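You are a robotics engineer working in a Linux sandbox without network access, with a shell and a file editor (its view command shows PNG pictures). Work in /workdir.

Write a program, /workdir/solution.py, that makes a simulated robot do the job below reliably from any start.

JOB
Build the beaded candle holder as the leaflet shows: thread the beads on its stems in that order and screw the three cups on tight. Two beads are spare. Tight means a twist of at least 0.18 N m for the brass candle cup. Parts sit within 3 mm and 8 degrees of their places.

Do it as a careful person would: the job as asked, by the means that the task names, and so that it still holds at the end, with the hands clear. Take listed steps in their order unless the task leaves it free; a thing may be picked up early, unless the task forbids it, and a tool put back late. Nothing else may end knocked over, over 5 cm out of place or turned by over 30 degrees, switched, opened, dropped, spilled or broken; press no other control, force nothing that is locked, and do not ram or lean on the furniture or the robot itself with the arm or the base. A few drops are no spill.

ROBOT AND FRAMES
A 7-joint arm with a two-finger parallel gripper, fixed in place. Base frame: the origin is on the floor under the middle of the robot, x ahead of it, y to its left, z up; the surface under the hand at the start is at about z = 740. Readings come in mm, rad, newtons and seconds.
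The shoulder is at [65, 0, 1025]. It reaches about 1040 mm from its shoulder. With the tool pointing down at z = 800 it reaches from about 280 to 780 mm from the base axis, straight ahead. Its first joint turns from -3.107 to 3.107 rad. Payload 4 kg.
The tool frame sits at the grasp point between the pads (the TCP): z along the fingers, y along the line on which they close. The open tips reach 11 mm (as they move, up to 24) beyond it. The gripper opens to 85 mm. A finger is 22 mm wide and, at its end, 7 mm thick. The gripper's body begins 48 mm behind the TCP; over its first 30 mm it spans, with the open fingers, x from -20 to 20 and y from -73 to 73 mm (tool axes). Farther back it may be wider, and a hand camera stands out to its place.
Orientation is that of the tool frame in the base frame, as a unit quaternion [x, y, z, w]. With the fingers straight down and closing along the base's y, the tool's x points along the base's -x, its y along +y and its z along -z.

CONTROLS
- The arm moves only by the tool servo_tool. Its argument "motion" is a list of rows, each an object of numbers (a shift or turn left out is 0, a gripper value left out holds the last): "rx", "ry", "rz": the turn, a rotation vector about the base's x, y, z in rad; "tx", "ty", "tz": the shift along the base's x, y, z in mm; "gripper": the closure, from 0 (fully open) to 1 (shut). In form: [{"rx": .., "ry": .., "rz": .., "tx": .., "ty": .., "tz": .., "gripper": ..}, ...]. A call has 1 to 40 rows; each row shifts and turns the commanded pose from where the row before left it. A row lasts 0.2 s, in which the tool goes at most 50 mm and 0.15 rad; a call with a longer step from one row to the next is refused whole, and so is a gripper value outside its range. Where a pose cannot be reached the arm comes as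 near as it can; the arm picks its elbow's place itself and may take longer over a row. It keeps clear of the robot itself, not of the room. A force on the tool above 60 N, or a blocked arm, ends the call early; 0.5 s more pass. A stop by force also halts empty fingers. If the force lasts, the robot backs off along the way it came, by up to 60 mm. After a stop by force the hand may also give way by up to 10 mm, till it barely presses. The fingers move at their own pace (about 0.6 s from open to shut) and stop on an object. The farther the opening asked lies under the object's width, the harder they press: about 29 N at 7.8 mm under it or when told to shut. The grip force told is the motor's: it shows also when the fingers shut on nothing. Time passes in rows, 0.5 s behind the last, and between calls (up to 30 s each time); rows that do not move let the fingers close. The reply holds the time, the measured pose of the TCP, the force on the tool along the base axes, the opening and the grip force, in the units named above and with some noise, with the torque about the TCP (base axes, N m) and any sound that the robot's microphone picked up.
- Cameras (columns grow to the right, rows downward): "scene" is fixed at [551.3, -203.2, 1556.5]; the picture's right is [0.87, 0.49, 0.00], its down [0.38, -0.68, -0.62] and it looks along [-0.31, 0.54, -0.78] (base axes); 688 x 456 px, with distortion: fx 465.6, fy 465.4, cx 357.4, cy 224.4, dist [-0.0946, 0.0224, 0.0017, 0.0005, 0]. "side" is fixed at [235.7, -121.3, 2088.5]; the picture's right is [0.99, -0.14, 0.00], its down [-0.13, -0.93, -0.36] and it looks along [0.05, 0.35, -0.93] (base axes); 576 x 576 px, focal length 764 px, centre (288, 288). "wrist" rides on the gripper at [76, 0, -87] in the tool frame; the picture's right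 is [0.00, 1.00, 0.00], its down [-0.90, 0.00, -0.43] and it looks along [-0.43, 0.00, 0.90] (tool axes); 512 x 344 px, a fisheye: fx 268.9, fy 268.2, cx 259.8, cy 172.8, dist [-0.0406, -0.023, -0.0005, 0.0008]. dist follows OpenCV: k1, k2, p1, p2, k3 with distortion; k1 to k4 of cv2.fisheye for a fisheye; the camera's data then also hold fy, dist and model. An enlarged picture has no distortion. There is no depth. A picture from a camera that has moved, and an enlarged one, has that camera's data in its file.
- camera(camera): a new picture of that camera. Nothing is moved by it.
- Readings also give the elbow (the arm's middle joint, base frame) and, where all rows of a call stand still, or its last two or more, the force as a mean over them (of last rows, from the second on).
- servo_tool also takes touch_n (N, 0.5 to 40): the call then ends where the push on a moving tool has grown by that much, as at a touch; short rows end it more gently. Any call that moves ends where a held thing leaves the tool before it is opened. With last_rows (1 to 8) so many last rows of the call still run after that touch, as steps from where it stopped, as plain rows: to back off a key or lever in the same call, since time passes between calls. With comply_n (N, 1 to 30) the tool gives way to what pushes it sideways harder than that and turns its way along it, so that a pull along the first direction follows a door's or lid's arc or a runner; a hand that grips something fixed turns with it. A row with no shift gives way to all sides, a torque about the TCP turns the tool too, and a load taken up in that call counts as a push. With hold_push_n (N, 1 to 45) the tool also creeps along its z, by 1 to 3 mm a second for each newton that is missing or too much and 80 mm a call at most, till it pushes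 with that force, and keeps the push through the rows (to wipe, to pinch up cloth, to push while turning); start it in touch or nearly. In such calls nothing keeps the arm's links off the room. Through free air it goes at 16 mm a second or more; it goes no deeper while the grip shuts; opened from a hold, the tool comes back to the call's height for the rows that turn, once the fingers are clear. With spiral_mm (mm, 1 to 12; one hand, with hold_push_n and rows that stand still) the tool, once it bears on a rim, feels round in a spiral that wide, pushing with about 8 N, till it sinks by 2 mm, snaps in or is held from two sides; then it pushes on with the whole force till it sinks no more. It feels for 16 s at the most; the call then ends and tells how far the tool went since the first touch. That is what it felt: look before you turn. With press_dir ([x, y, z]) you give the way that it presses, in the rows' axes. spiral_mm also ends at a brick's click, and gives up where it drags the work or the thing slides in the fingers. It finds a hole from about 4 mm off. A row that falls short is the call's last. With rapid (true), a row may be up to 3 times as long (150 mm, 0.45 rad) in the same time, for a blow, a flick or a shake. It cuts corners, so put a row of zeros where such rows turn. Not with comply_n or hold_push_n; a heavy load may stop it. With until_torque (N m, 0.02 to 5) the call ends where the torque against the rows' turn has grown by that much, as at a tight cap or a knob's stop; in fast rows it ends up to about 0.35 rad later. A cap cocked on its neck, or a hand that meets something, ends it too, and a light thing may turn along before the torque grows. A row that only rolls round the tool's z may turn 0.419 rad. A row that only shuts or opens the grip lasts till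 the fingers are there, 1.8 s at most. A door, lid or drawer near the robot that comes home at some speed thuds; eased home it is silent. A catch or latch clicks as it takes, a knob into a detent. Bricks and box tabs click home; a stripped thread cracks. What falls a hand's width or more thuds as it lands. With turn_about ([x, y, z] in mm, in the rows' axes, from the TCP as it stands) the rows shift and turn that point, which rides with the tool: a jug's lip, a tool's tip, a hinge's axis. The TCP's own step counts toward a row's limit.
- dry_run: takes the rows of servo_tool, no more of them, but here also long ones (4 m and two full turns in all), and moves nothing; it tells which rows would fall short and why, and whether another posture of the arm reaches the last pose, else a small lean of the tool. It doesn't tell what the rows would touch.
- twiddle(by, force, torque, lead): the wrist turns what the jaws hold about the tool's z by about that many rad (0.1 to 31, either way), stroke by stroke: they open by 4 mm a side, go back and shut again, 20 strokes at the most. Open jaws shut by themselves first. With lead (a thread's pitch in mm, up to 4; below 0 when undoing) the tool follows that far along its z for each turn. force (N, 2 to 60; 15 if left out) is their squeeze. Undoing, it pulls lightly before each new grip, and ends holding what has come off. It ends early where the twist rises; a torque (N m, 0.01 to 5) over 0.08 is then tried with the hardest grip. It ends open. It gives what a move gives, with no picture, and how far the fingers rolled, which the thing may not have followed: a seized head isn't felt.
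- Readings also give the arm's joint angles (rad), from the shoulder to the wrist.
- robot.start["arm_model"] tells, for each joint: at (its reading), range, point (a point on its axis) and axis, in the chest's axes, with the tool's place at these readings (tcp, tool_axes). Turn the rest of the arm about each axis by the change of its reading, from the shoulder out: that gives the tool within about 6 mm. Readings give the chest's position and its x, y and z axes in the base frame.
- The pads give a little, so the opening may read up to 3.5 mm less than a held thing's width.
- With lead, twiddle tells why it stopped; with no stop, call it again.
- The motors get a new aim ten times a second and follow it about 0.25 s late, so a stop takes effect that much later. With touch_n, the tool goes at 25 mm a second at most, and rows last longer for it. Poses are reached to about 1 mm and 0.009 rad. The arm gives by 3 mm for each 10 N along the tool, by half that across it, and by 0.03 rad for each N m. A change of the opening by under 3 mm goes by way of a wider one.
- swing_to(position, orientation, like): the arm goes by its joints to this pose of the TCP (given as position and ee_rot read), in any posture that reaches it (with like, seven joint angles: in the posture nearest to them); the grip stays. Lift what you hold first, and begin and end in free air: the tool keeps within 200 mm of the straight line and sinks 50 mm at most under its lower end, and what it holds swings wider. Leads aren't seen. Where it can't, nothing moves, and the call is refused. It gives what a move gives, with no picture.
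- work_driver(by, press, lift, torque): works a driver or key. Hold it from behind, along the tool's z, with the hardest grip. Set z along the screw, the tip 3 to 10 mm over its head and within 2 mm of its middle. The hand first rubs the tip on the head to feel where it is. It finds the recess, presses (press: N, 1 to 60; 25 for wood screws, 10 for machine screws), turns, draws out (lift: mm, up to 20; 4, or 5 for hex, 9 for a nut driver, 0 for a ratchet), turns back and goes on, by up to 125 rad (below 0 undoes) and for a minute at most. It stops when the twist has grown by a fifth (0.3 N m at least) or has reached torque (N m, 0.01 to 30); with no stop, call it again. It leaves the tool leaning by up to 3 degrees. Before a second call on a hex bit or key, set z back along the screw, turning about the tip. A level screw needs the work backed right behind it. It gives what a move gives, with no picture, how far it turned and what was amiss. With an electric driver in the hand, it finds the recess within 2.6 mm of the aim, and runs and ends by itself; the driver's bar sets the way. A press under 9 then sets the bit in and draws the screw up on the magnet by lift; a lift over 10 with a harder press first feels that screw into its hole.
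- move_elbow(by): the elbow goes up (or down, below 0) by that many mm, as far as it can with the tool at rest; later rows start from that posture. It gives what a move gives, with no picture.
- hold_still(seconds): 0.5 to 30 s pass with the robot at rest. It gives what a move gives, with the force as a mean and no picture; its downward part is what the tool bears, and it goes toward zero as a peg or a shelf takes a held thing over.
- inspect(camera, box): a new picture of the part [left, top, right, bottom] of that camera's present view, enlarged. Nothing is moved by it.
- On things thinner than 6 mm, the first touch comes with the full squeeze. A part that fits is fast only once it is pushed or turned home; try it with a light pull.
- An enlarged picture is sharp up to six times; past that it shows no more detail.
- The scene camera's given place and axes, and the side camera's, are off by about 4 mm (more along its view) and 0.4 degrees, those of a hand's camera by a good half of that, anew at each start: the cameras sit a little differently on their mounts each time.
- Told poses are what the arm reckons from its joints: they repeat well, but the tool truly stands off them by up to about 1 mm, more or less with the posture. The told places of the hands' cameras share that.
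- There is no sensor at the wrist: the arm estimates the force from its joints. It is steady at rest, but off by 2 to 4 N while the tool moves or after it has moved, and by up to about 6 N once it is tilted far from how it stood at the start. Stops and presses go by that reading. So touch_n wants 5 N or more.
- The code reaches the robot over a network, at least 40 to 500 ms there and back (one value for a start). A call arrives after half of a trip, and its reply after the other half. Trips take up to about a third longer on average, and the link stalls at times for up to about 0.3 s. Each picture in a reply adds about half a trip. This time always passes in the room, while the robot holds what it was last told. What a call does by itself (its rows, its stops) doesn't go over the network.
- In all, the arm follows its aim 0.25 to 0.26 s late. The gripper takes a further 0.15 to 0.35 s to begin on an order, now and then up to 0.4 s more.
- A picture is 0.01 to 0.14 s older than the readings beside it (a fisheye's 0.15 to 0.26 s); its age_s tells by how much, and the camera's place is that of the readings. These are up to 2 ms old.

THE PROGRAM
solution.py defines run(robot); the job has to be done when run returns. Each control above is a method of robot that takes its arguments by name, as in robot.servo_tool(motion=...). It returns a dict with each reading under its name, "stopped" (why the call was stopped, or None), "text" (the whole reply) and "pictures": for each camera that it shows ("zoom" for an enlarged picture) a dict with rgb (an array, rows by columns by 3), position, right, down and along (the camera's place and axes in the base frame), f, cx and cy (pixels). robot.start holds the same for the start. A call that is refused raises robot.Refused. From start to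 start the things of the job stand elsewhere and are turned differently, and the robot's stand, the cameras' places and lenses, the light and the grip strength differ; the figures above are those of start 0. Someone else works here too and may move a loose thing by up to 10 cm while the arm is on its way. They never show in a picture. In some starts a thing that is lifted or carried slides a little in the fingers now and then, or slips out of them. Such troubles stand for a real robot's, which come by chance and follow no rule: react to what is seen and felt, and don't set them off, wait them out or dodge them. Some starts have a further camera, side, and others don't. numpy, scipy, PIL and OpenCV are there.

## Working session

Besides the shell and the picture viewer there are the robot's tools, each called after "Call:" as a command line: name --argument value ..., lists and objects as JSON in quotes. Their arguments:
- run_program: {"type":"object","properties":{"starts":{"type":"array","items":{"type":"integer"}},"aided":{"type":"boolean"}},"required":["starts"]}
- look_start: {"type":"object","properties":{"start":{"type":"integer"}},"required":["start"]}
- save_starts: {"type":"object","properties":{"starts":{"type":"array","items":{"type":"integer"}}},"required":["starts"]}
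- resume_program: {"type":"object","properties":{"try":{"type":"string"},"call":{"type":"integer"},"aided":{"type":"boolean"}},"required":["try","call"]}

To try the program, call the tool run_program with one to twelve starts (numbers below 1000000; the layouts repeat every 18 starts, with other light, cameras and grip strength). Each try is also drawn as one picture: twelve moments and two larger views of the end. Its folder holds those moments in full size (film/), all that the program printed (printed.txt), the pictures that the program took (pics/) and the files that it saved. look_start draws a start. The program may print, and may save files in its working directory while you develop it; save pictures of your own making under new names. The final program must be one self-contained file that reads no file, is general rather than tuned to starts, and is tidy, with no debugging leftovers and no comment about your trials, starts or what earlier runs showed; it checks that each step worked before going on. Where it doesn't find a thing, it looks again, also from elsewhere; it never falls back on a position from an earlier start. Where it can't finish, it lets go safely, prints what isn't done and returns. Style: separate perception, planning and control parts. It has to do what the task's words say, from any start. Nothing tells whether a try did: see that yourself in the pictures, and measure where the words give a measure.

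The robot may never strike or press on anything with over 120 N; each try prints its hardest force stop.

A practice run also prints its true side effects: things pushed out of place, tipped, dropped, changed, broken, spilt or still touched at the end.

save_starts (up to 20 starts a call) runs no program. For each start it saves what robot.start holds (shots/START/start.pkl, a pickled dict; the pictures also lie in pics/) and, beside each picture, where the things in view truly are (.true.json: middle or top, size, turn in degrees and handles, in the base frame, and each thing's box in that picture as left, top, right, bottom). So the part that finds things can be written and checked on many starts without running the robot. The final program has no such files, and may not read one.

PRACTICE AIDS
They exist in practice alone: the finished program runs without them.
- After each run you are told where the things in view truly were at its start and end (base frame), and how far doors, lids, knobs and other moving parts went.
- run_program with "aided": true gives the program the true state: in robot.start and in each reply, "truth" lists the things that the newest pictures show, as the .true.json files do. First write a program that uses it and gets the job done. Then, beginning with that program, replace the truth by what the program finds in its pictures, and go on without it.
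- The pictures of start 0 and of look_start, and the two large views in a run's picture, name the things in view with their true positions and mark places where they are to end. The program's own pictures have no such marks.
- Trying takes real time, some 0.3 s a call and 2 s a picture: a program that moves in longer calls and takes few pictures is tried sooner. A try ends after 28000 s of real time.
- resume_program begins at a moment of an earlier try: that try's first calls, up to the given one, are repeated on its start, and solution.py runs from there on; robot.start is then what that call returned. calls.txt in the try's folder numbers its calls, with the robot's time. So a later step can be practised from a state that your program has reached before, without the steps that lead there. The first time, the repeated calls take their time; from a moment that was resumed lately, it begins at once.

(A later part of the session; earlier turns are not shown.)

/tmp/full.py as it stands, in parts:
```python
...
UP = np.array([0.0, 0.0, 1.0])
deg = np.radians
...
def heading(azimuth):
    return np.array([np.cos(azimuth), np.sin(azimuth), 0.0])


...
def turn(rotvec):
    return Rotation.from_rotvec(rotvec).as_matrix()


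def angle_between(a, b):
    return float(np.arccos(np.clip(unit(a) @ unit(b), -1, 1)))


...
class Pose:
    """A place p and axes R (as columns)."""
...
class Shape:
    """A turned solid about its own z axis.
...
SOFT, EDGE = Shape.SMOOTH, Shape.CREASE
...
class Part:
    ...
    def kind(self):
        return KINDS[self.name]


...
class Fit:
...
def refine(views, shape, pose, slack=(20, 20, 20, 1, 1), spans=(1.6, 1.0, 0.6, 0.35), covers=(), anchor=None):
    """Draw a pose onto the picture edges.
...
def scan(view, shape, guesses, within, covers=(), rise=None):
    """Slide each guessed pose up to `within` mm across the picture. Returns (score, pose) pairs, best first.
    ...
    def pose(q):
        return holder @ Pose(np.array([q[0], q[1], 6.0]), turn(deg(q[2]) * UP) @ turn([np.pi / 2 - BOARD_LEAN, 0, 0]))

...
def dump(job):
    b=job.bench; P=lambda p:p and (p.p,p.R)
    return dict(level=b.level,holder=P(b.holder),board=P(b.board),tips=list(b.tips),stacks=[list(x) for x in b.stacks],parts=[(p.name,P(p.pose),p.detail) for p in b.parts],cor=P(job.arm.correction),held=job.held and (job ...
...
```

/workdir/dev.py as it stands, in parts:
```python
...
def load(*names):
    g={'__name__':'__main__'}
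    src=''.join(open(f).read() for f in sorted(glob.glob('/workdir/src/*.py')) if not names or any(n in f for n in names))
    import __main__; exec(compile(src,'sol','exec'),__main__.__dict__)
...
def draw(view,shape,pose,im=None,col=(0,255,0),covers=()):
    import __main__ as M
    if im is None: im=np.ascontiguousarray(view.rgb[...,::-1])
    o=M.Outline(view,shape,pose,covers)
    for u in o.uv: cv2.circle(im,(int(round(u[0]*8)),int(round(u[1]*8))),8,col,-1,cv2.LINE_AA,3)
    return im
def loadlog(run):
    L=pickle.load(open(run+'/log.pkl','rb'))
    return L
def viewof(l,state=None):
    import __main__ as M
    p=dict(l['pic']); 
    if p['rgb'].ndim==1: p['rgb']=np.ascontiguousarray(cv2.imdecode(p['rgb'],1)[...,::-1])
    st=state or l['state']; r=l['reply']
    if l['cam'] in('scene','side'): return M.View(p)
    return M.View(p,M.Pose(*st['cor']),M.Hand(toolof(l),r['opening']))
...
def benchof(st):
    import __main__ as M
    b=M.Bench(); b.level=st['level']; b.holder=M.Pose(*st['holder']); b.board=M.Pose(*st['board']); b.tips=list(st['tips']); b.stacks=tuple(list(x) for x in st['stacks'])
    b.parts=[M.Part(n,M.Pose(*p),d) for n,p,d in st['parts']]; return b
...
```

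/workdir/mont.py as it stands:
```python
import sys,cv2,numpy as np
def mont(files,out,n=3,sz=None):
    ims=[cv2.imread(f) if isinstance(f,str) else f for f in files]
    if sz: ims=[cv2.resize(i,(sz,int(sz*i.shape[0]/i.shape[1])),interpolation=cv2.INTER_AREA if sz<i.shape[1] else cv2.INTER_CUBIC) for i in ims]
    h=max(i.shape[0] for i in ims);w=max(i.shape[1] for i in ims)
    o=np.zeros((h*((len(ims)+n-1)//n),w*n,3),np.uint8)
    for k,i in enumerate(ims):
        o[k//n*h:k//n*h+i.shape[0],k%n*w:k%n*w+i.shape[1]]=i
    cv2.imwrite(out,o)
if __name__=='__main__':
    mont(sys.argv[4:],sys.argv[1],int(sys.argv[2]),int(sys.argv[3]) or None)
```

View /workdir/v/a.png

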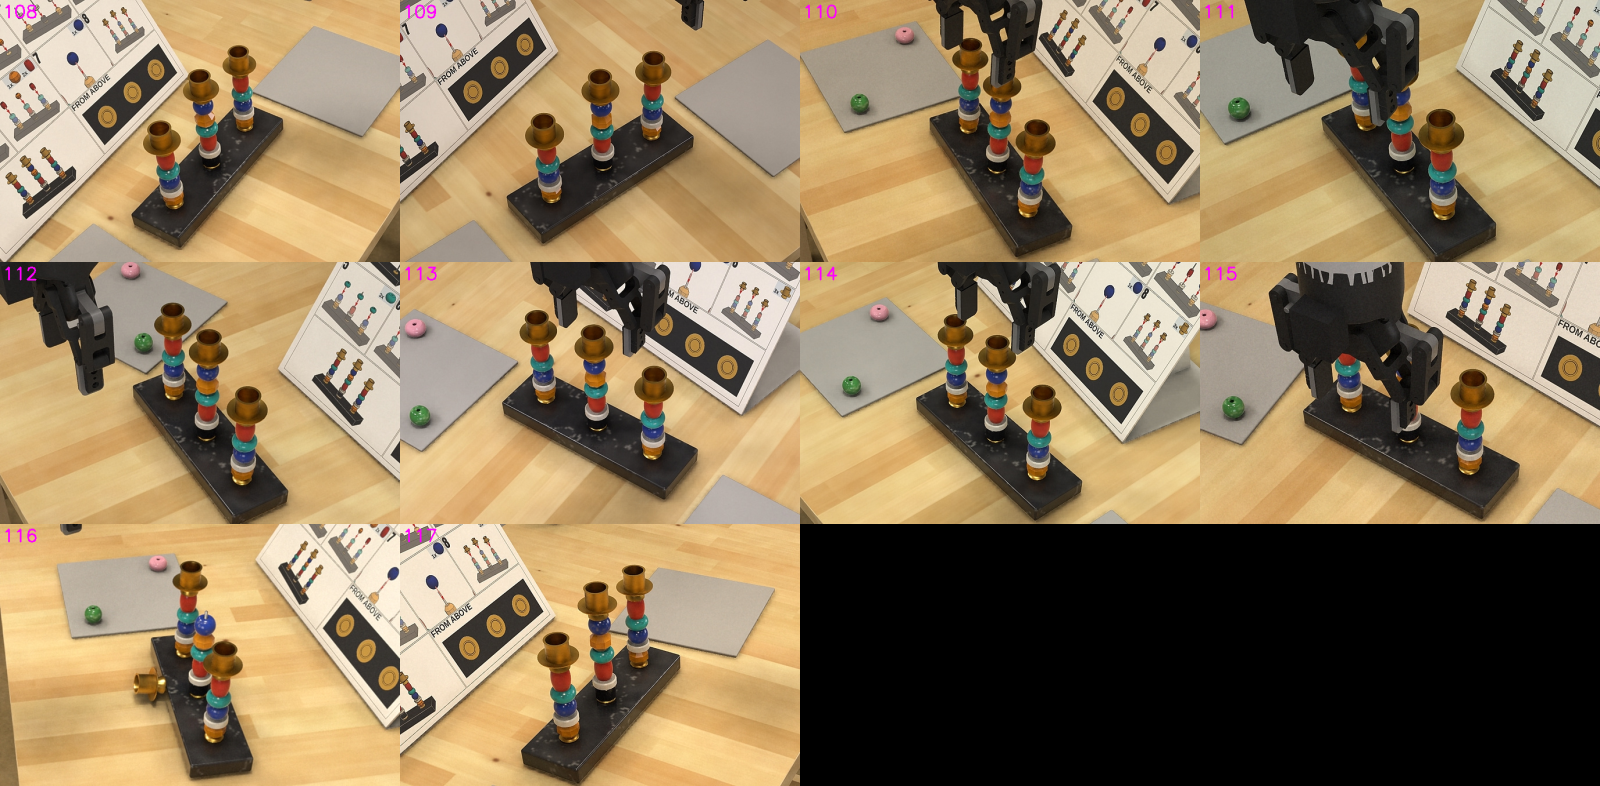

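```bash
cd /workdir && cat src/40_parts.py; cat dev.py
```

```text
def ramp(x, low, high):
    return np.clip((x - low) / (high - low), 0, 1)


def tints(colours, grey):
    """For logarithmic colours: the saturation, and how well each fits each coloured kind of part."""
    chroma = -np.diff(colours, axis=-1) - grey
    hue, saturation = np.degrees(np.arctan2(chroma[..., 1], chroma[..., 0])), np.linalg.norm(chroma, axis=-1)
    return saturation, {name: ramp(np.abs((hue - middle + 180) % 360 - 180), half + 5, half - 5)
                        * ramp(saturation, least, least + 0.15) for name, (middle, half, least) in HUES.items()}


class TopView:
    """A wide picture redrawn as seen from straight above, at the height of the loose parts' middles."""
    STEP, HEIGHT, STEEPEST = 2.0, 12.0, deg(54)

    def __init__(self, view, bench, held=None):
        self.view, self.bench, self.eye = view, bench, view.camera.p
        span = min(460.0, (self.eye[2] - bench.level) * np.tan(self.STEEPEST))
        offsets = np.arange(-span, span, self.STEP)
        self.cells = grid(self.eye[0] + offsets, self.eye[1] + offsets, bench.level + self.HEIGHT)
        colours, shown = log_colours(view, self.cells)
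        balls = np.vstack([bench.stem_balls(stem) + [0, 0, 0, 1.5] for stem in range(3)])
        if held:
            balls = np.vstack([balls, balls_at(view.hand.pose.to_world(held.pose.p), held.kind.ball + 6)])
        self.valid = (shown & ~blocked(view, self.cells, balls) & ~bench.behind_board(self.eye, self.cells)
                      & (unit(self.eye - self.cells)[..., 2] > np.cos(self.STEEPEST)) & bench.in_work_area(self.cells))
        foot = bench.on_foot(self.at_height(self.cells, FOOT[2]), 3) | bench.on_foot(self.at_height(self.cells, 0), 3)
        chroma = -np.diff(colours, axis=-1)
        self.wood = self.valid & ~foot & (np.linalg.norm(chroma - WOOD, axis=-1) < 0.16)
        wood = np.median(colours[self.wood], axis=0) if self.wood.sum() > 300 else 5.24 - np.r_[0, np.cumsum(WOOD)]
        self.grey = GREY - np.diff(wood) - WOOD
        saturation, self.fits = tints(colours, self.grey)
        light = colours.mean(-1) - wood.mean()
        self.dark = ramp(light, -0.45, -0.7) * ~foot
        self.fits["black"] = ramp(light, -0.6, -0.9) * ramp(saturation, 0.4, 0.25) * ~foot
        self.fits["pink"] *= ramp(light, -0.5, -0.3)
        self.coloured = np.max(list(self.fits.values()), axis=0)
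        pale = ramp(saturation, 0.2, 0.12)
        self.white = self.standing_out(colours, 11, 20, 0.5 * foot) * self.mean(pale, self.disc(11))[0]
        busy, share = self.mean(np.maximum(self.coloured, pale * ramp(light, 0.05, 0.15) * ~foot), self.disc(14))
        near_white = cv2.dilate(self.white, self.disc(8).astype(np.uint8))
        self.vacant = (share > 0.97) & (busy < 0.17) & (near_white < 0.34)
        self.wood &= (light > -0.3) & (self.coloured < 0.3)

    def at_height(self, points, height):
        """Where the lines of sight through the points are so high above the table."""
        drop = self.eye[2] - self.bench.level - height
        return self.eye + (points - self.eye) * drop / np.maximum(self.eye[2] - points[..., 2:], 1)

    def disc(self, outer, inner=-1.0):
        reach = int(outer / self.STEP)
        radius = np.hypot(*np.mgrid[-reach:reach + 1, -reach:reach + 1]) * self.STEP
        return ((radius <= outer) & (radius > inner)).astype(np.float32)

    def mean(self, layer, kernel):
        """The mean of a layer over the valid cells under a kernel, and the share of them that is valid."""
        weights = kernel / kernel.sum()
        total, share = (cv2.filter2D(image.astype(np.float32), -1, weights, borderType=cv2.BORDER_CONSTANT)
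                        for image in (layer * self.valid, self.valid))
        return total / np.maximum(share, 1e-3), share

    def standing_out(self, colours, inner, outer, extra):
        """How clearly each cell is the middle of a disc that is bluer and brighter than its surroundings all round."""
        blue, light = (cv2.GaussianBlur(layer, (0, 0), 0.7) for layer in (colours[..., 2], colours.mean(-1)))
        steps = []
        for angle in np.arange(12) * np.pi / 6:
            near, far = (np.round(heading(angle)[:2] * radius / self.STEP).astype(int) for radius in (inner, outer))
            bluer, brighter = (np.roll(layer, near, (0, 1)) - np.roll(layer, far, (0, 1)) for layer in (blue, light))
            steps.append(ramp(bluer - extra, 0.08, 0.22) * ramp(brighter, 0.02, 0.1))
        return np.mean(steps, axis=0, dtype=np.float32) ** 2

    def at(self, layer, point):
        """The value of a layer where the picture shows a point."""
        column, row = np.round((self.at_height(point, self.HEIGHT) - self.cells[0, 0])[:2] / self.STEP).astype(int)
        return layer[row, column] if 0 <= min(row, column) and max(row, column) < len(layer) else 0

    def bare_spots(self):
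        """Points of the table with nothing but wood around them."""
        bare = cv2.erode(self.wood.astype(np.uint8), self.disc(30).astype(np.uint8), borderValue=0)
        return list(self.at_height(self.cells[::12, ::12][bare[::12, ::12] > 0], 0.0))

    def parts(self):
        """The loose parts that the picture shows."""
        peaks = []
        for name, kind in KINDS.items():
            radius = kind.shape.radius
            layer = self.coloured if name == "white" else self.fits["orange" if name == "cup" else name]
            inner, share = self.mean(layer, self.disc(radius, 3))
            outer, around = self.mean(self.dark if name == "black" else layer, self.disc(radius + 13, radius + 5))
            score = self.white - 1.5 * inner if name == "white" else inner - 1.2 * outer
            score = score * (share > 0.55) * (around > 0.3)
            tops = (score > 0.42) & (score == cv2.dilate(score, self.disc(10).astype(np.uint8)))
            whole = (share > 0.92) & ((around > 0.75) & (outer < 0.3) if name == "black" else around > 0.55)
            peaks += [(float(score[at]) + 0.12 * (name == "cup"), name, at, whole[at]) for at in zip(*np.nonzero(tops))]
        taken, found = [], []
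        for score, name, at, whole in sorted(peaks, reverse=True):
            shape, cell = KINDS[name].shape, self.cells[at]
            if all(flat_distance(cell, other) > 0.8 * (shape.radius + radius) for other, radius in taken):
                taken.append((cell, shape.radius))
                place = self.at_height(cell, (FOOT[2] if self.bench.on_foot(cell) else 1.5) + shape.height / 2)
                if whole:
                    detail = self.view.scale(place) * unit(self.eye - place)[2] ** 2
                    found.append(Part(name, Pose(place), detail, {name: score ** 2 * min(detail, 0.7)}))
        return found


def closeness(a, b):
    """The distance between two parts, as a share of the distance at which they touch."""
    return flat_distance(a.pose.p, b.pose.p) / (a.kind.shape.radius + b.kind.shape.radius)


def update_parts(bench, top):
    """Merge a top view into the list of loose parts: add new ones, move known ones, drop those that are gone."""
    unseen, found = list(bench.parts), top.parts()
    for seen in found:
        known = min(unseen, key=lambda part: closeness(part, seen), default=None)
        if known is None or closeness(known, seen) > 0.75:
            bench.parts.append(seen)
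            continue
        unseen.remove(known)
        for name, vote in seen.votes.items():
            known.votes[name] = known.votes.get(name, 0.0) + vote
        known.name = max(known.votes, key=known.votes.get)
        moved = flat_distance(known.pose.p, seen.pose.p) > 3 + 2.5 / seen.detail
        if known.name == seen.name and (seen.detail > known.detail or moved):
            known.pose, known.detail = seen.pose, seen.detail
    for part in unseen:
        displaced = any(closeness(part, seen) < (1.25 if seen.name == part.name else 0.95) for seen in found)
        if displaced or top.at(top.vacant, part.pose.p):
            bench.parts.remove(part)


def colour_match(view, name, pose, grey):
    """Whether the surface of a part at that pose has the part's colour, glare left aside."""
    shape = KINDS[name].shape
    facing = (unit(pose.to_local(view.camera.p) - shape.points) * (shape.left + shape.right)).sum(1) > 0.7
    local = shape.points[facing & (np.hypot(*shape.points.T[:2]) > 6)] * 0.94
    colours, shown = log_colours(view, pose.to_world(local))
    colours = colours[shown & view.unhidden(pose.to_world(local), 1.5)]
    if len(colours) < 20:
        return False
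    saturation, fits = tints(colours, grey)
    light = colours.mean(-1)
    if name == "white":
        return np.mean(saturation < 0.3) > 0.6 and np.mean(light > 4.3) > 0.3
    if name == "black":
        return np.mean(saturation < 0.4) > 0.6 and np.mean(light < 4.4) > 0.2
    own, glare = fits["orange" if name == "cup" else name].mean(), np.mean((saturation < 0.4) & (light > 5))
    return own > max(0.12, 0.45 * (1 - glare))


def spun(shape, pose):
    """The poses that differ from this one by a turn about its axis and look different."""
    turns = np.arange(3) * 2 * np.pi / (3 * shape.sides) if shape.faceted else [0.0]
    return [Pose(pose.p, pose.R @ turn(angle * UP)) for angle in turns]


def best_fit(view, name, poses, grey):
    """The best fit of a part of the right colour that starts from one of the poses."""
    fits = [refine([view], KINDS[name].shape, pose) for pose in poses]
    return max((fit for fit in fits if fit.share > 0.3 and colour_match(view, name, fit.pose, grey)),
               key=lambda fit: fit.merit, default=None)


def fit_part(view, name, guesses, within, grey, rise=None, keep=4):
    """The best fit of a part within so many mm of the guessed poses."""
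    shape = KINDS[name].shape
    ranked = scan(view, shape, [pose for guess in guesses for pose in spun(shape, guess)], within, rise=rise)
    return best_fit(view, name, [pose for _, pose in ranked[:keep]], grey) or Fit(guesses[0])


def fit_by_hole(view, name, middle, grey):
    """The best fit of a bead that is turned about its middle until its hole lies on a ring in the picture."""
    shape, poses = KINDS[name].shape, []
    if shape.hollow or shape.faceted:
        return Fit(Pose(middle))
    leans = grid(*[np.radians(np.arange(-72, 73, 3))] * 2).reshape(-1, 3)
    leans = leans[np.linalg.norm(leans, axis=1) < deg(73)]
    axes = swing(UP, view.camera.p - middle) @ turn(leans)
    ring = np.array([heading(angle) for angle in np.arange(16) * np.pi / 8])
    inner, outer = (log_colours(view, middle + (ring * radius + UP * (shape.high - 1)) @ axes.transpose(0, 2, 1))[0]
                    for radius in (BORE - 0.6, BORE + 0.6))
    contrast = np.linalg.norm(inner - outer, axis=-1)
    scores = (contrast ** 2 / (contrast ** 2 + 0.3 ** 2)).mean(1)
    for _ in range(3):
        best = scores.argmax()
        poses.append(Pose(middle, axes[best]))
        scores[np.linalg.norm(leans - leans[best], axis=1) < deg(15)] = 0
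    return best_fit(view, name, poses, grey) or Fit(Pose(middle))


def better(fit, other, margin=0.0):
    """The other fit if it beats the first by the margin, else the first."""
    return other if other.merit > fit.merit + margin else fit


def in_doubt(fit, shape, support, hole):
    """A round bead shows much the same outline however it lies: only its hole tells."""
    return fit.support < support or fit.hole < hole and not (shape.hollow or shape.faceted)


def examine_loose(view, part, bench):
    """The exact pose of a part that lies on the table, or None if it is not there."""
    shape, eye = part.kind.shape, view.camera.p

    def lowered(pose, floor):
        return Pose(eye + (pose.p - eye) * (eye[2] - floor - shape.reach(pose, -UP)) / (eye[2] - pose.p[2]), pose.R)

    floor = bench.level + (FOOT[2] if bench.on_foot(part.pose.p) else 0.0)
    poses = Pose(part.pose.p), part.pose
    fit = fit_part(view, part.name, [lowered(pose, floor + 2) for pose in poses], 12, bench.grey, UP, 3)
    if in_doubt(fit, shape, 0.75, 0.6):
        leans = (20, 54, 110) if shape.hollow else (20, 50, 70, 90)
        poses = [Pose(part.pose.p, turn(heading(azimuth) * deg(lean)))
                 for lean in leans for azimuth in np.arange(0, 2 * np.pi, np.pi / (4 if lean < 30 else 8))]
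        other = fit_part(view, part.name, [lowered(pose, floor + 2) for pose in poses], 12, bench.grey, UP, 8)
        other = better(other, fit_by_hole(view, part.name, better(fit, other).pose.p, bench.grey))
        fit = better(fit, other, 0.03)
    height = fit.pose.p[2] - shape.reach(fit.pose, -UP) - floor
    print('   loose',part.name,fit.pose.p,'tilt %.0f sup %.2f hole %.2f share %.2f height %.1f'%(np.degrees(angle_between(fit.pose.axis,UP)),fit.support,fit.hole,fit.share,height))
    if fit.support < 0.42 or not -8 < height < 13:
        return None
    pose = fit.pose if shape.hollow or fit.pose.axis[2] > 0 else Pose(fit.pose.p, fit.pose.R @ turn([np.pi, 0, 0]))
    if angle_between(pose.axis, UP) < deg(4):
        pose = Pose(pose.p, swing(pose.axis, UP) @ pose.R)
    ring = [np.r_[pose.p[:2], floor] + heading(angle) * (shape.radius + 3) for angle in np.arange(24) * np.pi / 12]
    colours, _ = log_colours(view, np.array(ring))
    on_mat = np.mean(tints(colours, bench.grey)[0] < 0.19) > 0.55 and height > 1 and not bench.on_foot(pose.p)
    leaning = deg(7) < angle_between(pose.axis, UP) < deg(35)
    return lowered(pose, floor + (MAT if on_mat and not leaning else 0.0))


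def examine_held(view, part, bench, on_stem=False):
    """The fit of the part between the fingers, which may have slid or turned there. A stem hides its hole."""
    tool, inside = view.hand.pose, part.pose
    fit = fit_part(view, part.name, [tool @ inside], 6, bench.grey)
    for angles in (np.arange(-90, 90, 12), np.arange(-24, 25, 6)):
        if not in_doubt(fit, part.kind.shape, *((0.5, 0.0) if on_stem else (0.65, 0.6))):
            break
        poses = [tool @ Pose(inside.p, turn([0, angle, 0]) @ inside.R) for angle in np.radians(angles)]
        other = fit_part(view, part.name, poses, 12, bench.grey, keep=8)
        other = better(other, fit_by_hole(view, part.name, better(fit, other).pose.p, bench.grey))
        turned = np.arccos(min(1.0, abs(other.pose.axis @ fit.pose.axis)))
        fit = better(fit, other, 0.03 + 0.1 * turned)
        inside = tool.inverse() @ fit.pose
    return fit


def fit_capped_tip(view, guess, within, grey):
    """A stem's tip near a guess whose height is trusted, judging by the cup that covers it."""
    eye, rise = view.camera.p, UP * (KINDS["cup"].shape.height / 2 - CUP_LEAD_IN - 1)
    fit = fit_part(view, "cup", [Pose(guess + rise)], within, grey, UP)
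    return Fit(Pose(eye + (fit.pose.p - eye) * (eye - guess - rise)[2] / (eye - fit.pose.p)[2] - rise), fit.support)


def examine_stack(view, stem, bench):
    """How far above its seat the last part of a stack sits, or None if it is not on the stem."""
    name, seat, best = bench.stacks[stem][-1], bench.seat(stem), None
    shape = KINDS[name].shape
    for gap in np.arange(0, bench.tips[stem][2] - seat.p[2] + shape.height / 2, 6):
        fit = fit_part(view, name, [seat.shifted(UP * gap)], 3, bench.grey, keep=2)
        sight = unit(fit.pose.p - view.camera.p)
        off = fit.pose.p - seat.p
        along = -(off[:2] @ sight[:2]) / (sight[:2] @ sight[:2] + 0.3 ** 2)
        off = off + along * sight
        if fit.support > 0.4 and np.hypot(*off[:2]) < 3.5 and (best is None or fit.support > best[0] + 0.05):
            best = fit.support, float(off[2])
            print('   stack',name,off,'along %.1f sup %.2f hole %.2f'%(along,fit.support,fit.hole))
            if abs(off[2]) < 4:
                break
import glob,pickle,json,time,sys
def load(*names):
    g={'__name__':'__main__'}
    src=''.join(open(f).read() for f in sorted(glob.glob('/workdir/src/*.py')) if not names or any(n in f for n in names))
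    import __main__; exec(compile(src,'sol','exec'),__main__.__dict__)
import numpy as np, cv2
np.set_printoptions(precision=2,suppress=True,linewidth=200)
def draw(view,shape,pose,im=None,col=(0,255,0),covers=()):
    import __main__ as M
    if im is None: im=np.ascontiguousarray(view.rgb[...,::-1])
    o=M.Outline(view,shape,pose,covers)
    for u in o.uv: cv2.circle(im,(int(round(u[0]*8)),int(round(u[1]*8))),8,col,-1,cv2.LINE_AA,3)
    return im
def loadlog(run):
    L=pickle.load(open(run+'/log.pkl','rb'))
    return L
def viewof(l,state=None):
    import __main__ as M
    p=dict(l['pic']); 
    if p['rgb'].ndim==1: p['rgb']=np.ascontiguousarray(cv2.imdecode(p['rgb'],1)[...,::-1])
    st=state or l['state']; r=l['reply']
    if l['cam'] in('scene','side'): return M.View(p)
    return M.View(p,M.Pose(*st['cor']),M.Hand(toolof(l),r['opening']))
def toolof(l):
    import __main__ as M
    r=l['reply']; return M.Pose(np.array(r['position']),M.Rotation.from_quat(r['ee_rot']).as_matrix())
def benchof(st):
    import __main__ as M
    b=M.Bench(); b.level=st['level']; b.holder=M.Pose(*st['holder']); b.board=M.Pose(*st['board']); b.tips=list(st['tips']); b.stacks=tuple(list(x) for x in st['stacks'])
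    b.parts=[M.Part(n,M.Pose(*p),d) for n,p,d in st['parts']]; return b
def truthof(i):
    t=json.load(open(f'/workdir/shots/{i%18}/pics/000_scene.true.json'))
    return t if isinstance(t,list) else t['things']
def jobof(run,n):
    import __main__ as M
    S=pickle.load(open(run+'/states.pkl','rb')); st=S[n]; start=S['start']
    class R: pass
    r=R(); r.start=start; j=M.Job(r); b=benchof(st); b.spots={tuple(p[:2]//30):p.astype(float) for p in st['spots']}; b.grey=st['grey']
    j.bench=b; j.planner.bench=b; j.arm.correction=M.Pose(*st['cor']); j.held=st['held'] and M.Part(st['held'][0],M.Pose(*st['held'][1]))
    l=[l for l in loadlog(run) if l['n']<=n][-1]; j.arm.pose=j.arm.command=toolof(l); j.arm.opening=l['reply']['opening']
    return j,l
```

```bash
cd /workdir && cat > t30.py <<'E'
from dev import *; load()
from mont import mont
run=sys.argv[1]; lo,hi=int(sys.argv[2]),int(sys.argv[3]); ims=[]
for i,l in enumerate(loadlog(run)):
    if not(lo<=l['n']<=hi) or l['cam']!='zoom': continue
    v=viewof(l); st=l['state']; b=benchof(st); b.grey=st['grey']
    cups=[p for p in b.parts if p.name=='cup']
    if not cups or st['held']: continue
    im=np.ascontiguousarray(v.rgb[...,::-1]); p=cups[0]
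    print(i,l['n'],p.pose.p,p.pose.axis)
    draw(v,p.kind.shape,p.pose,im)
    cv2.putText(im,f'{i}',(4,20),0,.7,(255,0,255),2); ims.append(im)
mont(ims[:8],'v/a.png',4,400)
E
python3 t30.py runs/045_start116 500 700
```

```text
176 540 [303.92 488.99 760.5 ] [0. 0. 1.]
178 546 [303.92 488.99 760.5 ] [0. 0. 1.]
180 554 [303.11 488.35 760.5 ] [0. 0. 1.]
192 581 [303.11 488.35 760.5 ] [0. 0. 1.]
204 606 [304.27 489.29 760.5 ] [0. 0. 1.]
216 631 [304.27 489.29 760.5 ] [0. 0. 1.]
240 683 [303.59 488.9  760.5 ] [0. 0. 1.]
242 689 [302.41 488.8  760.5 ] [0. 0. 1.]
244 695 [304.07 488.58 760.5 ] [0. 0. 1.]
```

View /workdir/v/a.png

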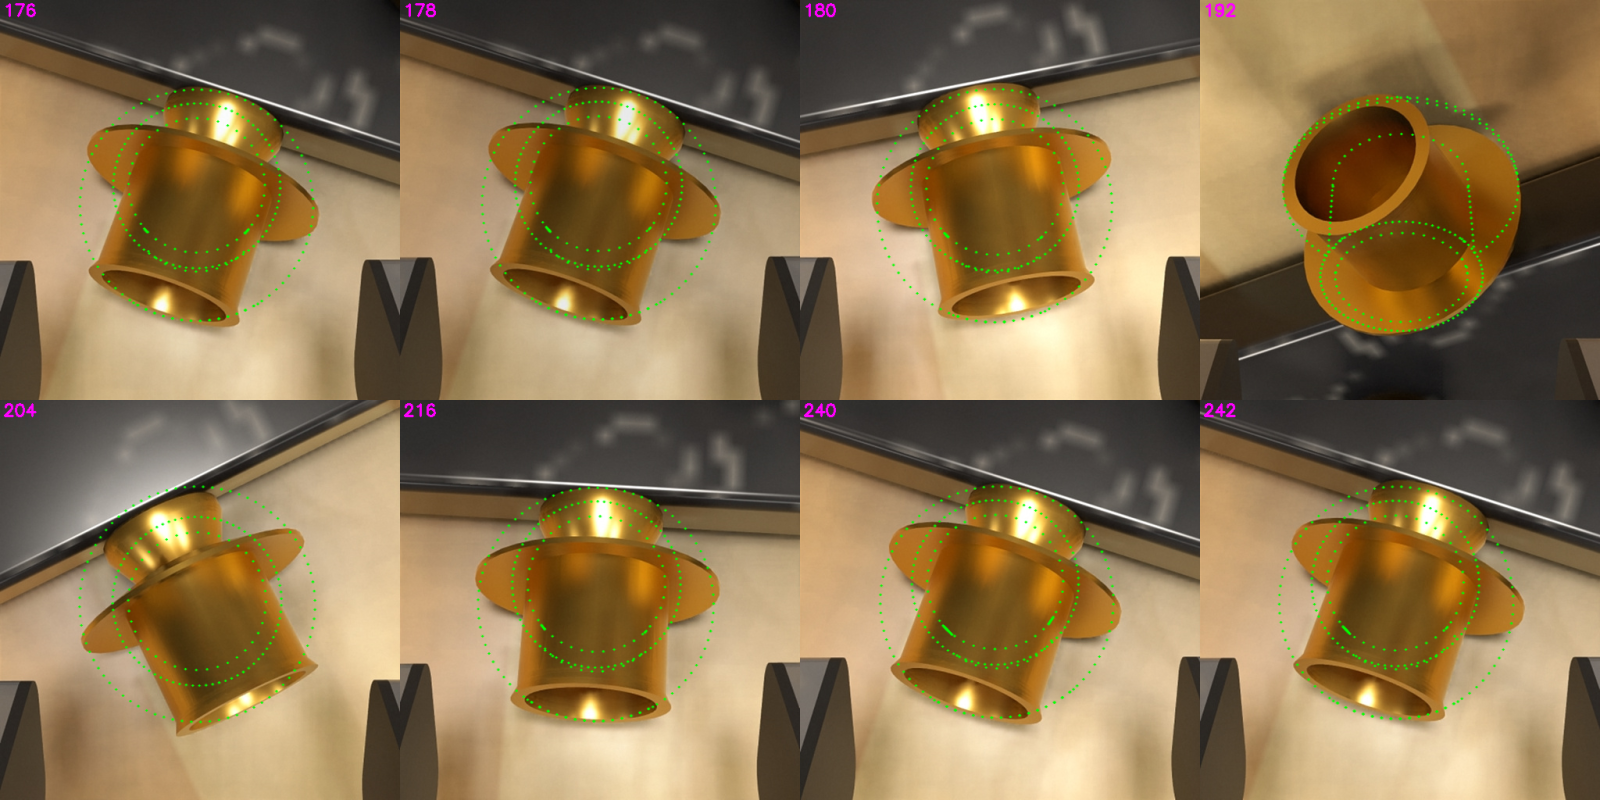

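```bash
cd /workdir && sed -n '/^class Outline/,$p' src/30_view.py
```

```text
class Outline:
    """The edges that a shape at a pose shows in a view."""

    def __init__(self, view, shape, pose, covers=()):
        eye = pose.to_local(view.camera.p)
        sight = unit(eye - shape.points)
        left, right = (sight * shape.left).sum(1), (sight * shape.right).sum(1)
        rim = left * right < 0
        keep = np.flatnonzero(rim | ((shape.marks > 0) & (np.maximum(left, right) > 0.08)))
        steps = np.arange(0.7, 2 * shape.radius, 0.7) if shape.hollow else np.array([0.7, 1.4, 2.1, 3, 4, 5, 7])
        keep = keep[~shape.contains(shape.points[keep, None] + sight[keep, None] * steps[:, None]).any(1)]
        self.whole = shape.lengths[keep].sum()
        world = pose.to_world(shape.points[keep])
        seen = view.inside(view.project(world), 3) & view.unhidden(world)
        for other, place in covers:
            ray = world[:, None] + unit(view.camera.p - world)[:, None] * np.arange(1.0, 70, 1.5)[:, None]
            seen &= ~other.contains(place.to_local(ray)).any(1)
        keep, world = keep[seen], world[seen]
        self.share = shape.lengths[keep].sum() / (self.whole + 1e-9)
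        self.local = shape.points[keep]
        self.uv = view.project(world)
        along = view.project(world + 0.1 * shape.tangents[keep] @ pose.R.T) - self.uv
        self.normals = unit(along[:, ::-1] * [1, -1])
        self.hole = shape.marks[keep] == Shape.HOLE
        self.end_on = abs(unit(eye)[2]) > np.cos(deg(27))
        outward = self.uv - view.project(pose.to_world(self.local * [0, 0, 1]))
        self.normals *= np.where((self.normals * outward).sum(1) < 0, -1, 1)[:, None]
        self.rim = rim[keep] & (np.hypot(*self.local.T[:2]) > (0 if shape.hollow else 4))
        shown = shape.lengths[keep] * np.minimum(1, np.linalg.norm(along, axis=1) * 10 / view.scale(pose.p))
        self.weights = shown * np.where(self.hole, 2.5, np.where(self.rim, 1.0, 0.5))

    def response(self, view, uv, blur):
        """How strongly the picture changes across each edge; uv has shape (edges, samples, 2).

        A hole is dark, unless it is seen end on and lets the light through.
        """
        along_u, along_v = view.slopes(blur)
        across = sample(along_u, uv) * self.normals[:, None, :1] + sample(along_v, uv) * self.normals[:, None, 1:]
        dark_inside = self.hole[:, None] & (not self.end_on)
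        return np.where(dark_inside, np.maximum(across[..., 0], 0), np.linalg.norm(across, axis=-1))

    def nearest_edges(self, view, span, blur):
        """For each edge point: the offset along its normal to the best picture edge, and its strength."""
        offsets = np.linspace(-span, span, 2 * int(min(2 * span / blur, 20)) + 1)
        response = self.response(view, self.uv[:, None] + self.normals[:, None] * offsets[:, None], blur)
        inner = response[:, 1:-1]
        peaks = np.where((inner >= response[:, :-2]) & (inner > response[:, 2:]), inner, 0)
        best = (np.sqrt(peaks) * np.exp(-0.5 * (offsets[1:-1] / (0.7 * span)) ** 2)).argmax(1)
        rows = np.arange(len(best))
        before, at, after = (response[rows, best + k] for k in range(3))
        fine = np.clip((before - after) / (2 * np.minimum(before - 2 * at + after, -1e-9)), -0.5, 0.5)
        return offsets[best + 1] + fine * (offsets[1] - offsets[0]), peaks[rows, best]


@dataclass
class Fit:
    """A fitted pose; support is the share of the shape's edges that the picture shows where expected."""
    pose: Pose
    support: float = 0.0
    share: float = 0.0
    hole: float = 0.0

    @property
    def merit(self):
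        return self.support + 0.15 * self.hole + 0.3 * min(self.share, 0.8)


def nudged(pose, step):
    return Pose(pose.p + step[:3], pose.R @ turn(step[3:]))


def refine(views, shape, pose, slack=(20, 20, 20, 1, 1), spans=(1.6, 1.0, 0.6, 0.35), covers=(), anchor=None):
    """Draw a pose onto the picture edges.

    slack holds the expected error of the anchor (the first pose, if left out): three
    lengths along the base axes, then tilt and spin.
    """
    anchor = anchor or pose
    stiffness = 1 / np.r_[slack[:4], slack[3], slack[4] if shape.faceted else 1e-3]
    for span in np.repeat(spans, 2):
        jacobians, misses, weights = [], [], []
        for view in views:
            outline = Outline(view, shape, pose, covers)
            if len(outline.uv) < 8:
                continue
            scale = view.scale(pose.p)
            pixels = max(span * scale, 2.5)
            offset, strength = outline.nearest_edges(view, pixels, 1.2 if pixels < 9 else 2.4)
            moves = [view.project(nudged(pose, step).to_world(outline.local)) - outline.uv for step in np.eye(6) * 1e-3]
            jacobians.append(np.column_stack([(m * outline.normals).sum(1) for m in moves]) * 1e3 / scale)
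            misses.append(offset / scale)
            weights.append(outline.weights * strength / (strength + 0.03))
        if not misses:
            return Fit(pose)
        J, miss, weight = np.vstack(jacobians), np.concatenate(misses), np.concatenate(weights)
        tilted = Rotation.from_matrix(pose.R.T @ swing(anchor.axis, pose.axis) @ pose.R)
        drift = np.r_[pose.p - anchor.p, tilted.as_rotvec()]
        step = np.zeros(6)
        for width in span * np.array([1.0, 0.5, 0.3, 0.2]):
            w = weight / (1 + ((miss - J @ step) / width) ** 2) ** 2 / span ** 2
            step = np.linalg.solve(J.T @ (J * w[:, None]) + np.diag(stiffness ** 2),
                                   J.T @ (w * miss) - stiffness ** 2 * drift)
        pose = nudged(pose, step)
    return judge(views, shape, pose, covers)


def judge(views, shape, pose, covers=()):
    hits, weights, holes, shares = [], [], [], []
    for view in views:
        outline = Outline(view, shape, pose, covers)
        shares.append(outline.share)
        if len(outline.uv) < 8:
            continue
        tolerance = max(0.15 * view.scale(pose.p), 1.0)
        offset, strength = outline.nearest_edges(view, 3 * tolerance, 1.2)
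        hits.append(np.exp(-0.5 * (offset / tolerance) ** 2) * strength ** 2 / (strength ** 2 + 0.025 ** 2))
        weights.append(outline.weights)
        holes.append(outline.hole)
    if not hits:
        return Fit(pose)
    hit, weight, hole = np.concatenate(hits), np.concatenate(weights), np.concatenate(holes)
    return Fit(pose, float(hit @ weight / weight.sum()), float(np.mean(shares)),
               float(hit[hole].mean()) if hole.sum() > 8 else 0.0)


def scan(view, shape, guesses, within, covers=(), rise=None):
    """Slide each guessed pose up to `within` mm across the picture. Returns (score, pose) pairs, best first.

    The poses slide in the plane across `rise`, or across the line of sight if that is left out.
    """
    middle = np.mean([guess.p for guess in guesses], axis=0)
    shrink = min(1.0, 2.0 / view.scale(middle))
    layers = view.edge_layers(round(shrink, 2))
    shrink, span = layers.shape[2] / view.size[0], int(within * view.scale(middle) * shrink) + 1
    layers = np.pad(layers, ((0, 0), (span, span), (span, span)))
    away = np.hypot(*np.mgrid[-span:span + 1, -span:span + 1]) / span
    results = []
    for guess in guesses:
        outline = Outline(view, shape, guess, covers)
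        if len(outline.uv) < 8:
            continue
        cells = np.round((outline.uv + 0.5) * shrink - 0.5).astype(int)
        ways = np.round(np.arctan2(*outline.normals.T[::-1]) / np.pi * len(layers)).astype(int) % len(layers)
        total = np.zeros(away.shape, np.float32)
        for (u, v), way, weight in zip(cells, ways, outline.weights / outline.weights.sum()):
            total += np.float32(weight) * layers[way, v:v + 2 * span + 1, u:u + 2 * span + 1]
        total *= 1 - 0.1 * away ** 2
        v, u = np.unravel_index(total.argmax(), total.shape)
        ray = view.ray(view.project(guess.p) + np.array([u - span, v - span]) / shrink)
        normal = ray if rise is None else rise
        place = view.camera.p + ray * ((guess.p - view.camera.p) @ normal) / (ray @ normal)
        results.append((float(total[v, u]), Pose(place, guess.R)))
    return sorted(results, key=lambda result: -result[0])
```

```bash
cd /workdir && cat > t31.py <<'E'
from dev import *; load()
from mont import mont
L=loadlog('runs/045_start116'); idx=[176,180,192,204]
V=[viewof(L[i]) for i in idx]
S=Shape([(2.5, -17, SOFT), (2.5, -19, SOFT), (11.65, -19, EDGE), (11.65, -17, SOFT),(6,-9,SOFT),(6,-6.5,SOFT),
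                       (22.85, -4.2, EDGE), (22.85, -3.0, EDGE), (13.3, -5.6, EDGE), (13.3, 17, SOFT),
                       (14.45, 19, EDGE), (11.8, 19, EDGE), (11.0, -5, SOFT), (0.01, -5, SOFT)], hollow=True)
best=None
for lean in (40,50,60):
  for az in np.radians(np.arange(0,360,20)):
    p=Pose(np.array([304,489,760.]),turn(heading(az)*deg(lean)))
    r=scan(V[0],S,[p],12,rise=UP)[0]
    f=refine(V[:1],S,r[1])
    if best is None or f.support>best.support: best=f
print(best.support,best.pose.p,best.pose.axis)
f=refine(V,S,best.pose); print(f.support,f.pose.p,f.pose.axis,np.degrees(angle_between(f.pose.axis,UP)))
pickle.dump((f.pose.p,f.pose.R),open('/tmp/cup.pkl','wb'))
mont([draw(v,S,f.pose) for v in V],'v/a.png',2,700)
E
python3 t31.py
```

```text
0.2741814427339932 [302.14 487.97 760.41] [0.54 0.28 0.79]
0.19559432174525773 [302.12 487.99 760.84] [0.55 0.28 0.79] 37.87635511510073
```

View /workdir/v/a.png

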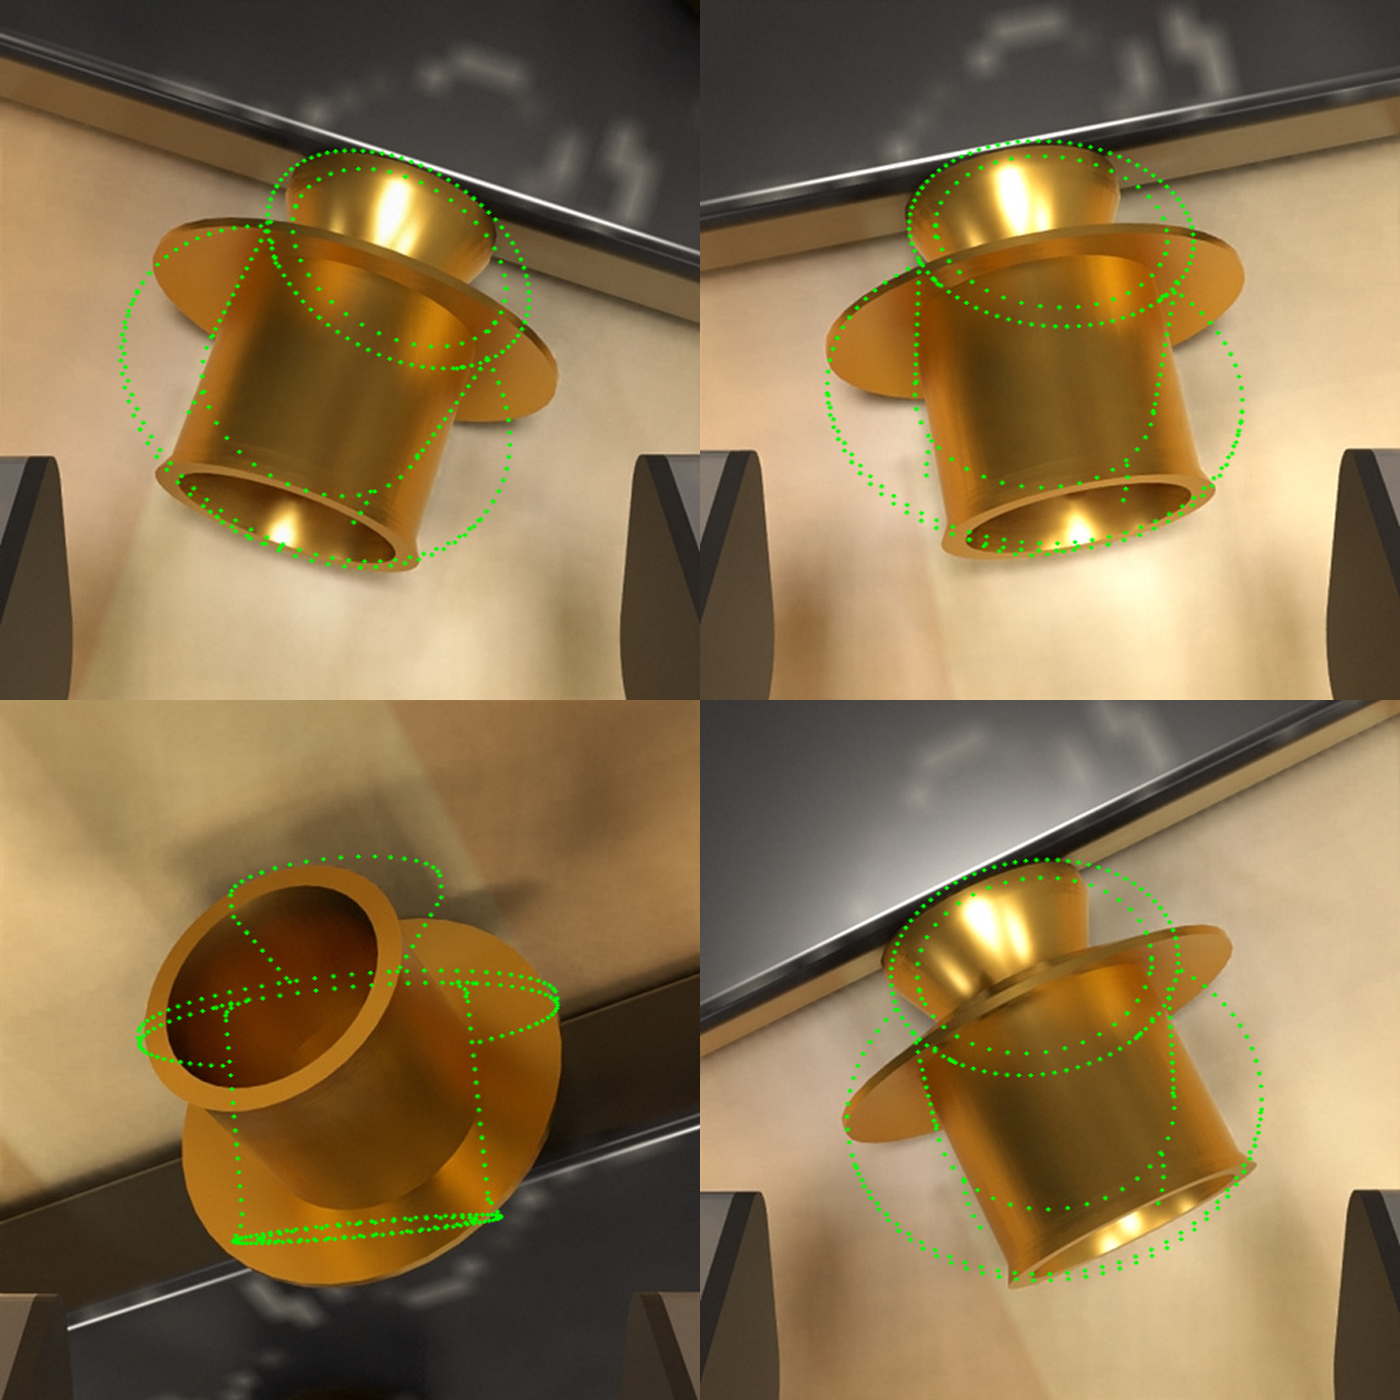

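```bash
cd /workdir && sed -i 's/for lean in (40,50,60):/for lean in (70,80,90,100,110):/; s/for az in np.radians(np.arange(0,360,20)):/for az in np.radians(np.arange(180,270,10)):/' t31.py && python3 t31.py
```

```text
0.33841639178344773 [305.63 482.12 765.68] [-0.68  0.72  0.12]
0.23409854571536212 [305.66 481.8  766.15] [-0.69  0.72  0.08] 85.31609066458557
```

View /workdir/v/a.png

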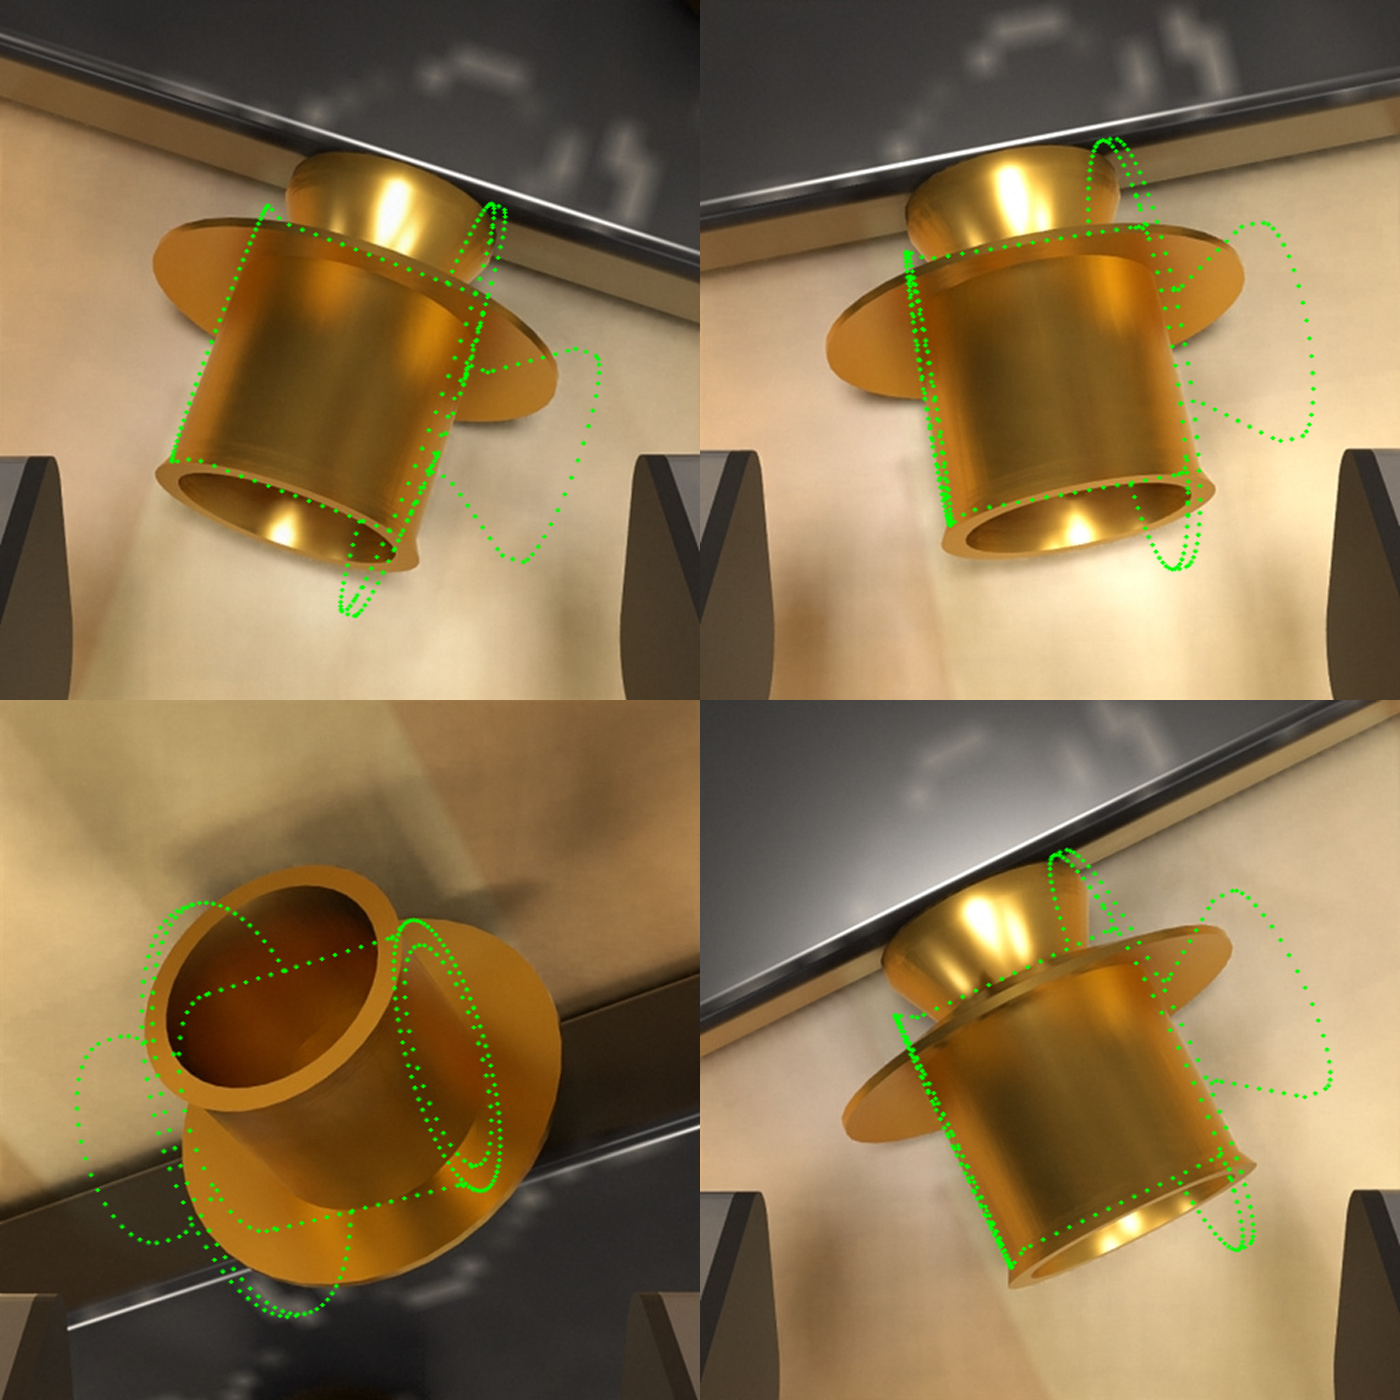

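```bash
cd /workdir && sed -i 's/np.arange(180,270,10)/np.arange(280,360,10)/' t31.py && python3 t31.py
```

```text
0.7176215560670781 [303.3  488.22 762.48] [-0.69 -0.69  0.2 ]
0.5799733185473483 [303.18 488.09 763.25] [-0.69 -0.69  0.19] 78.79385788292812
```

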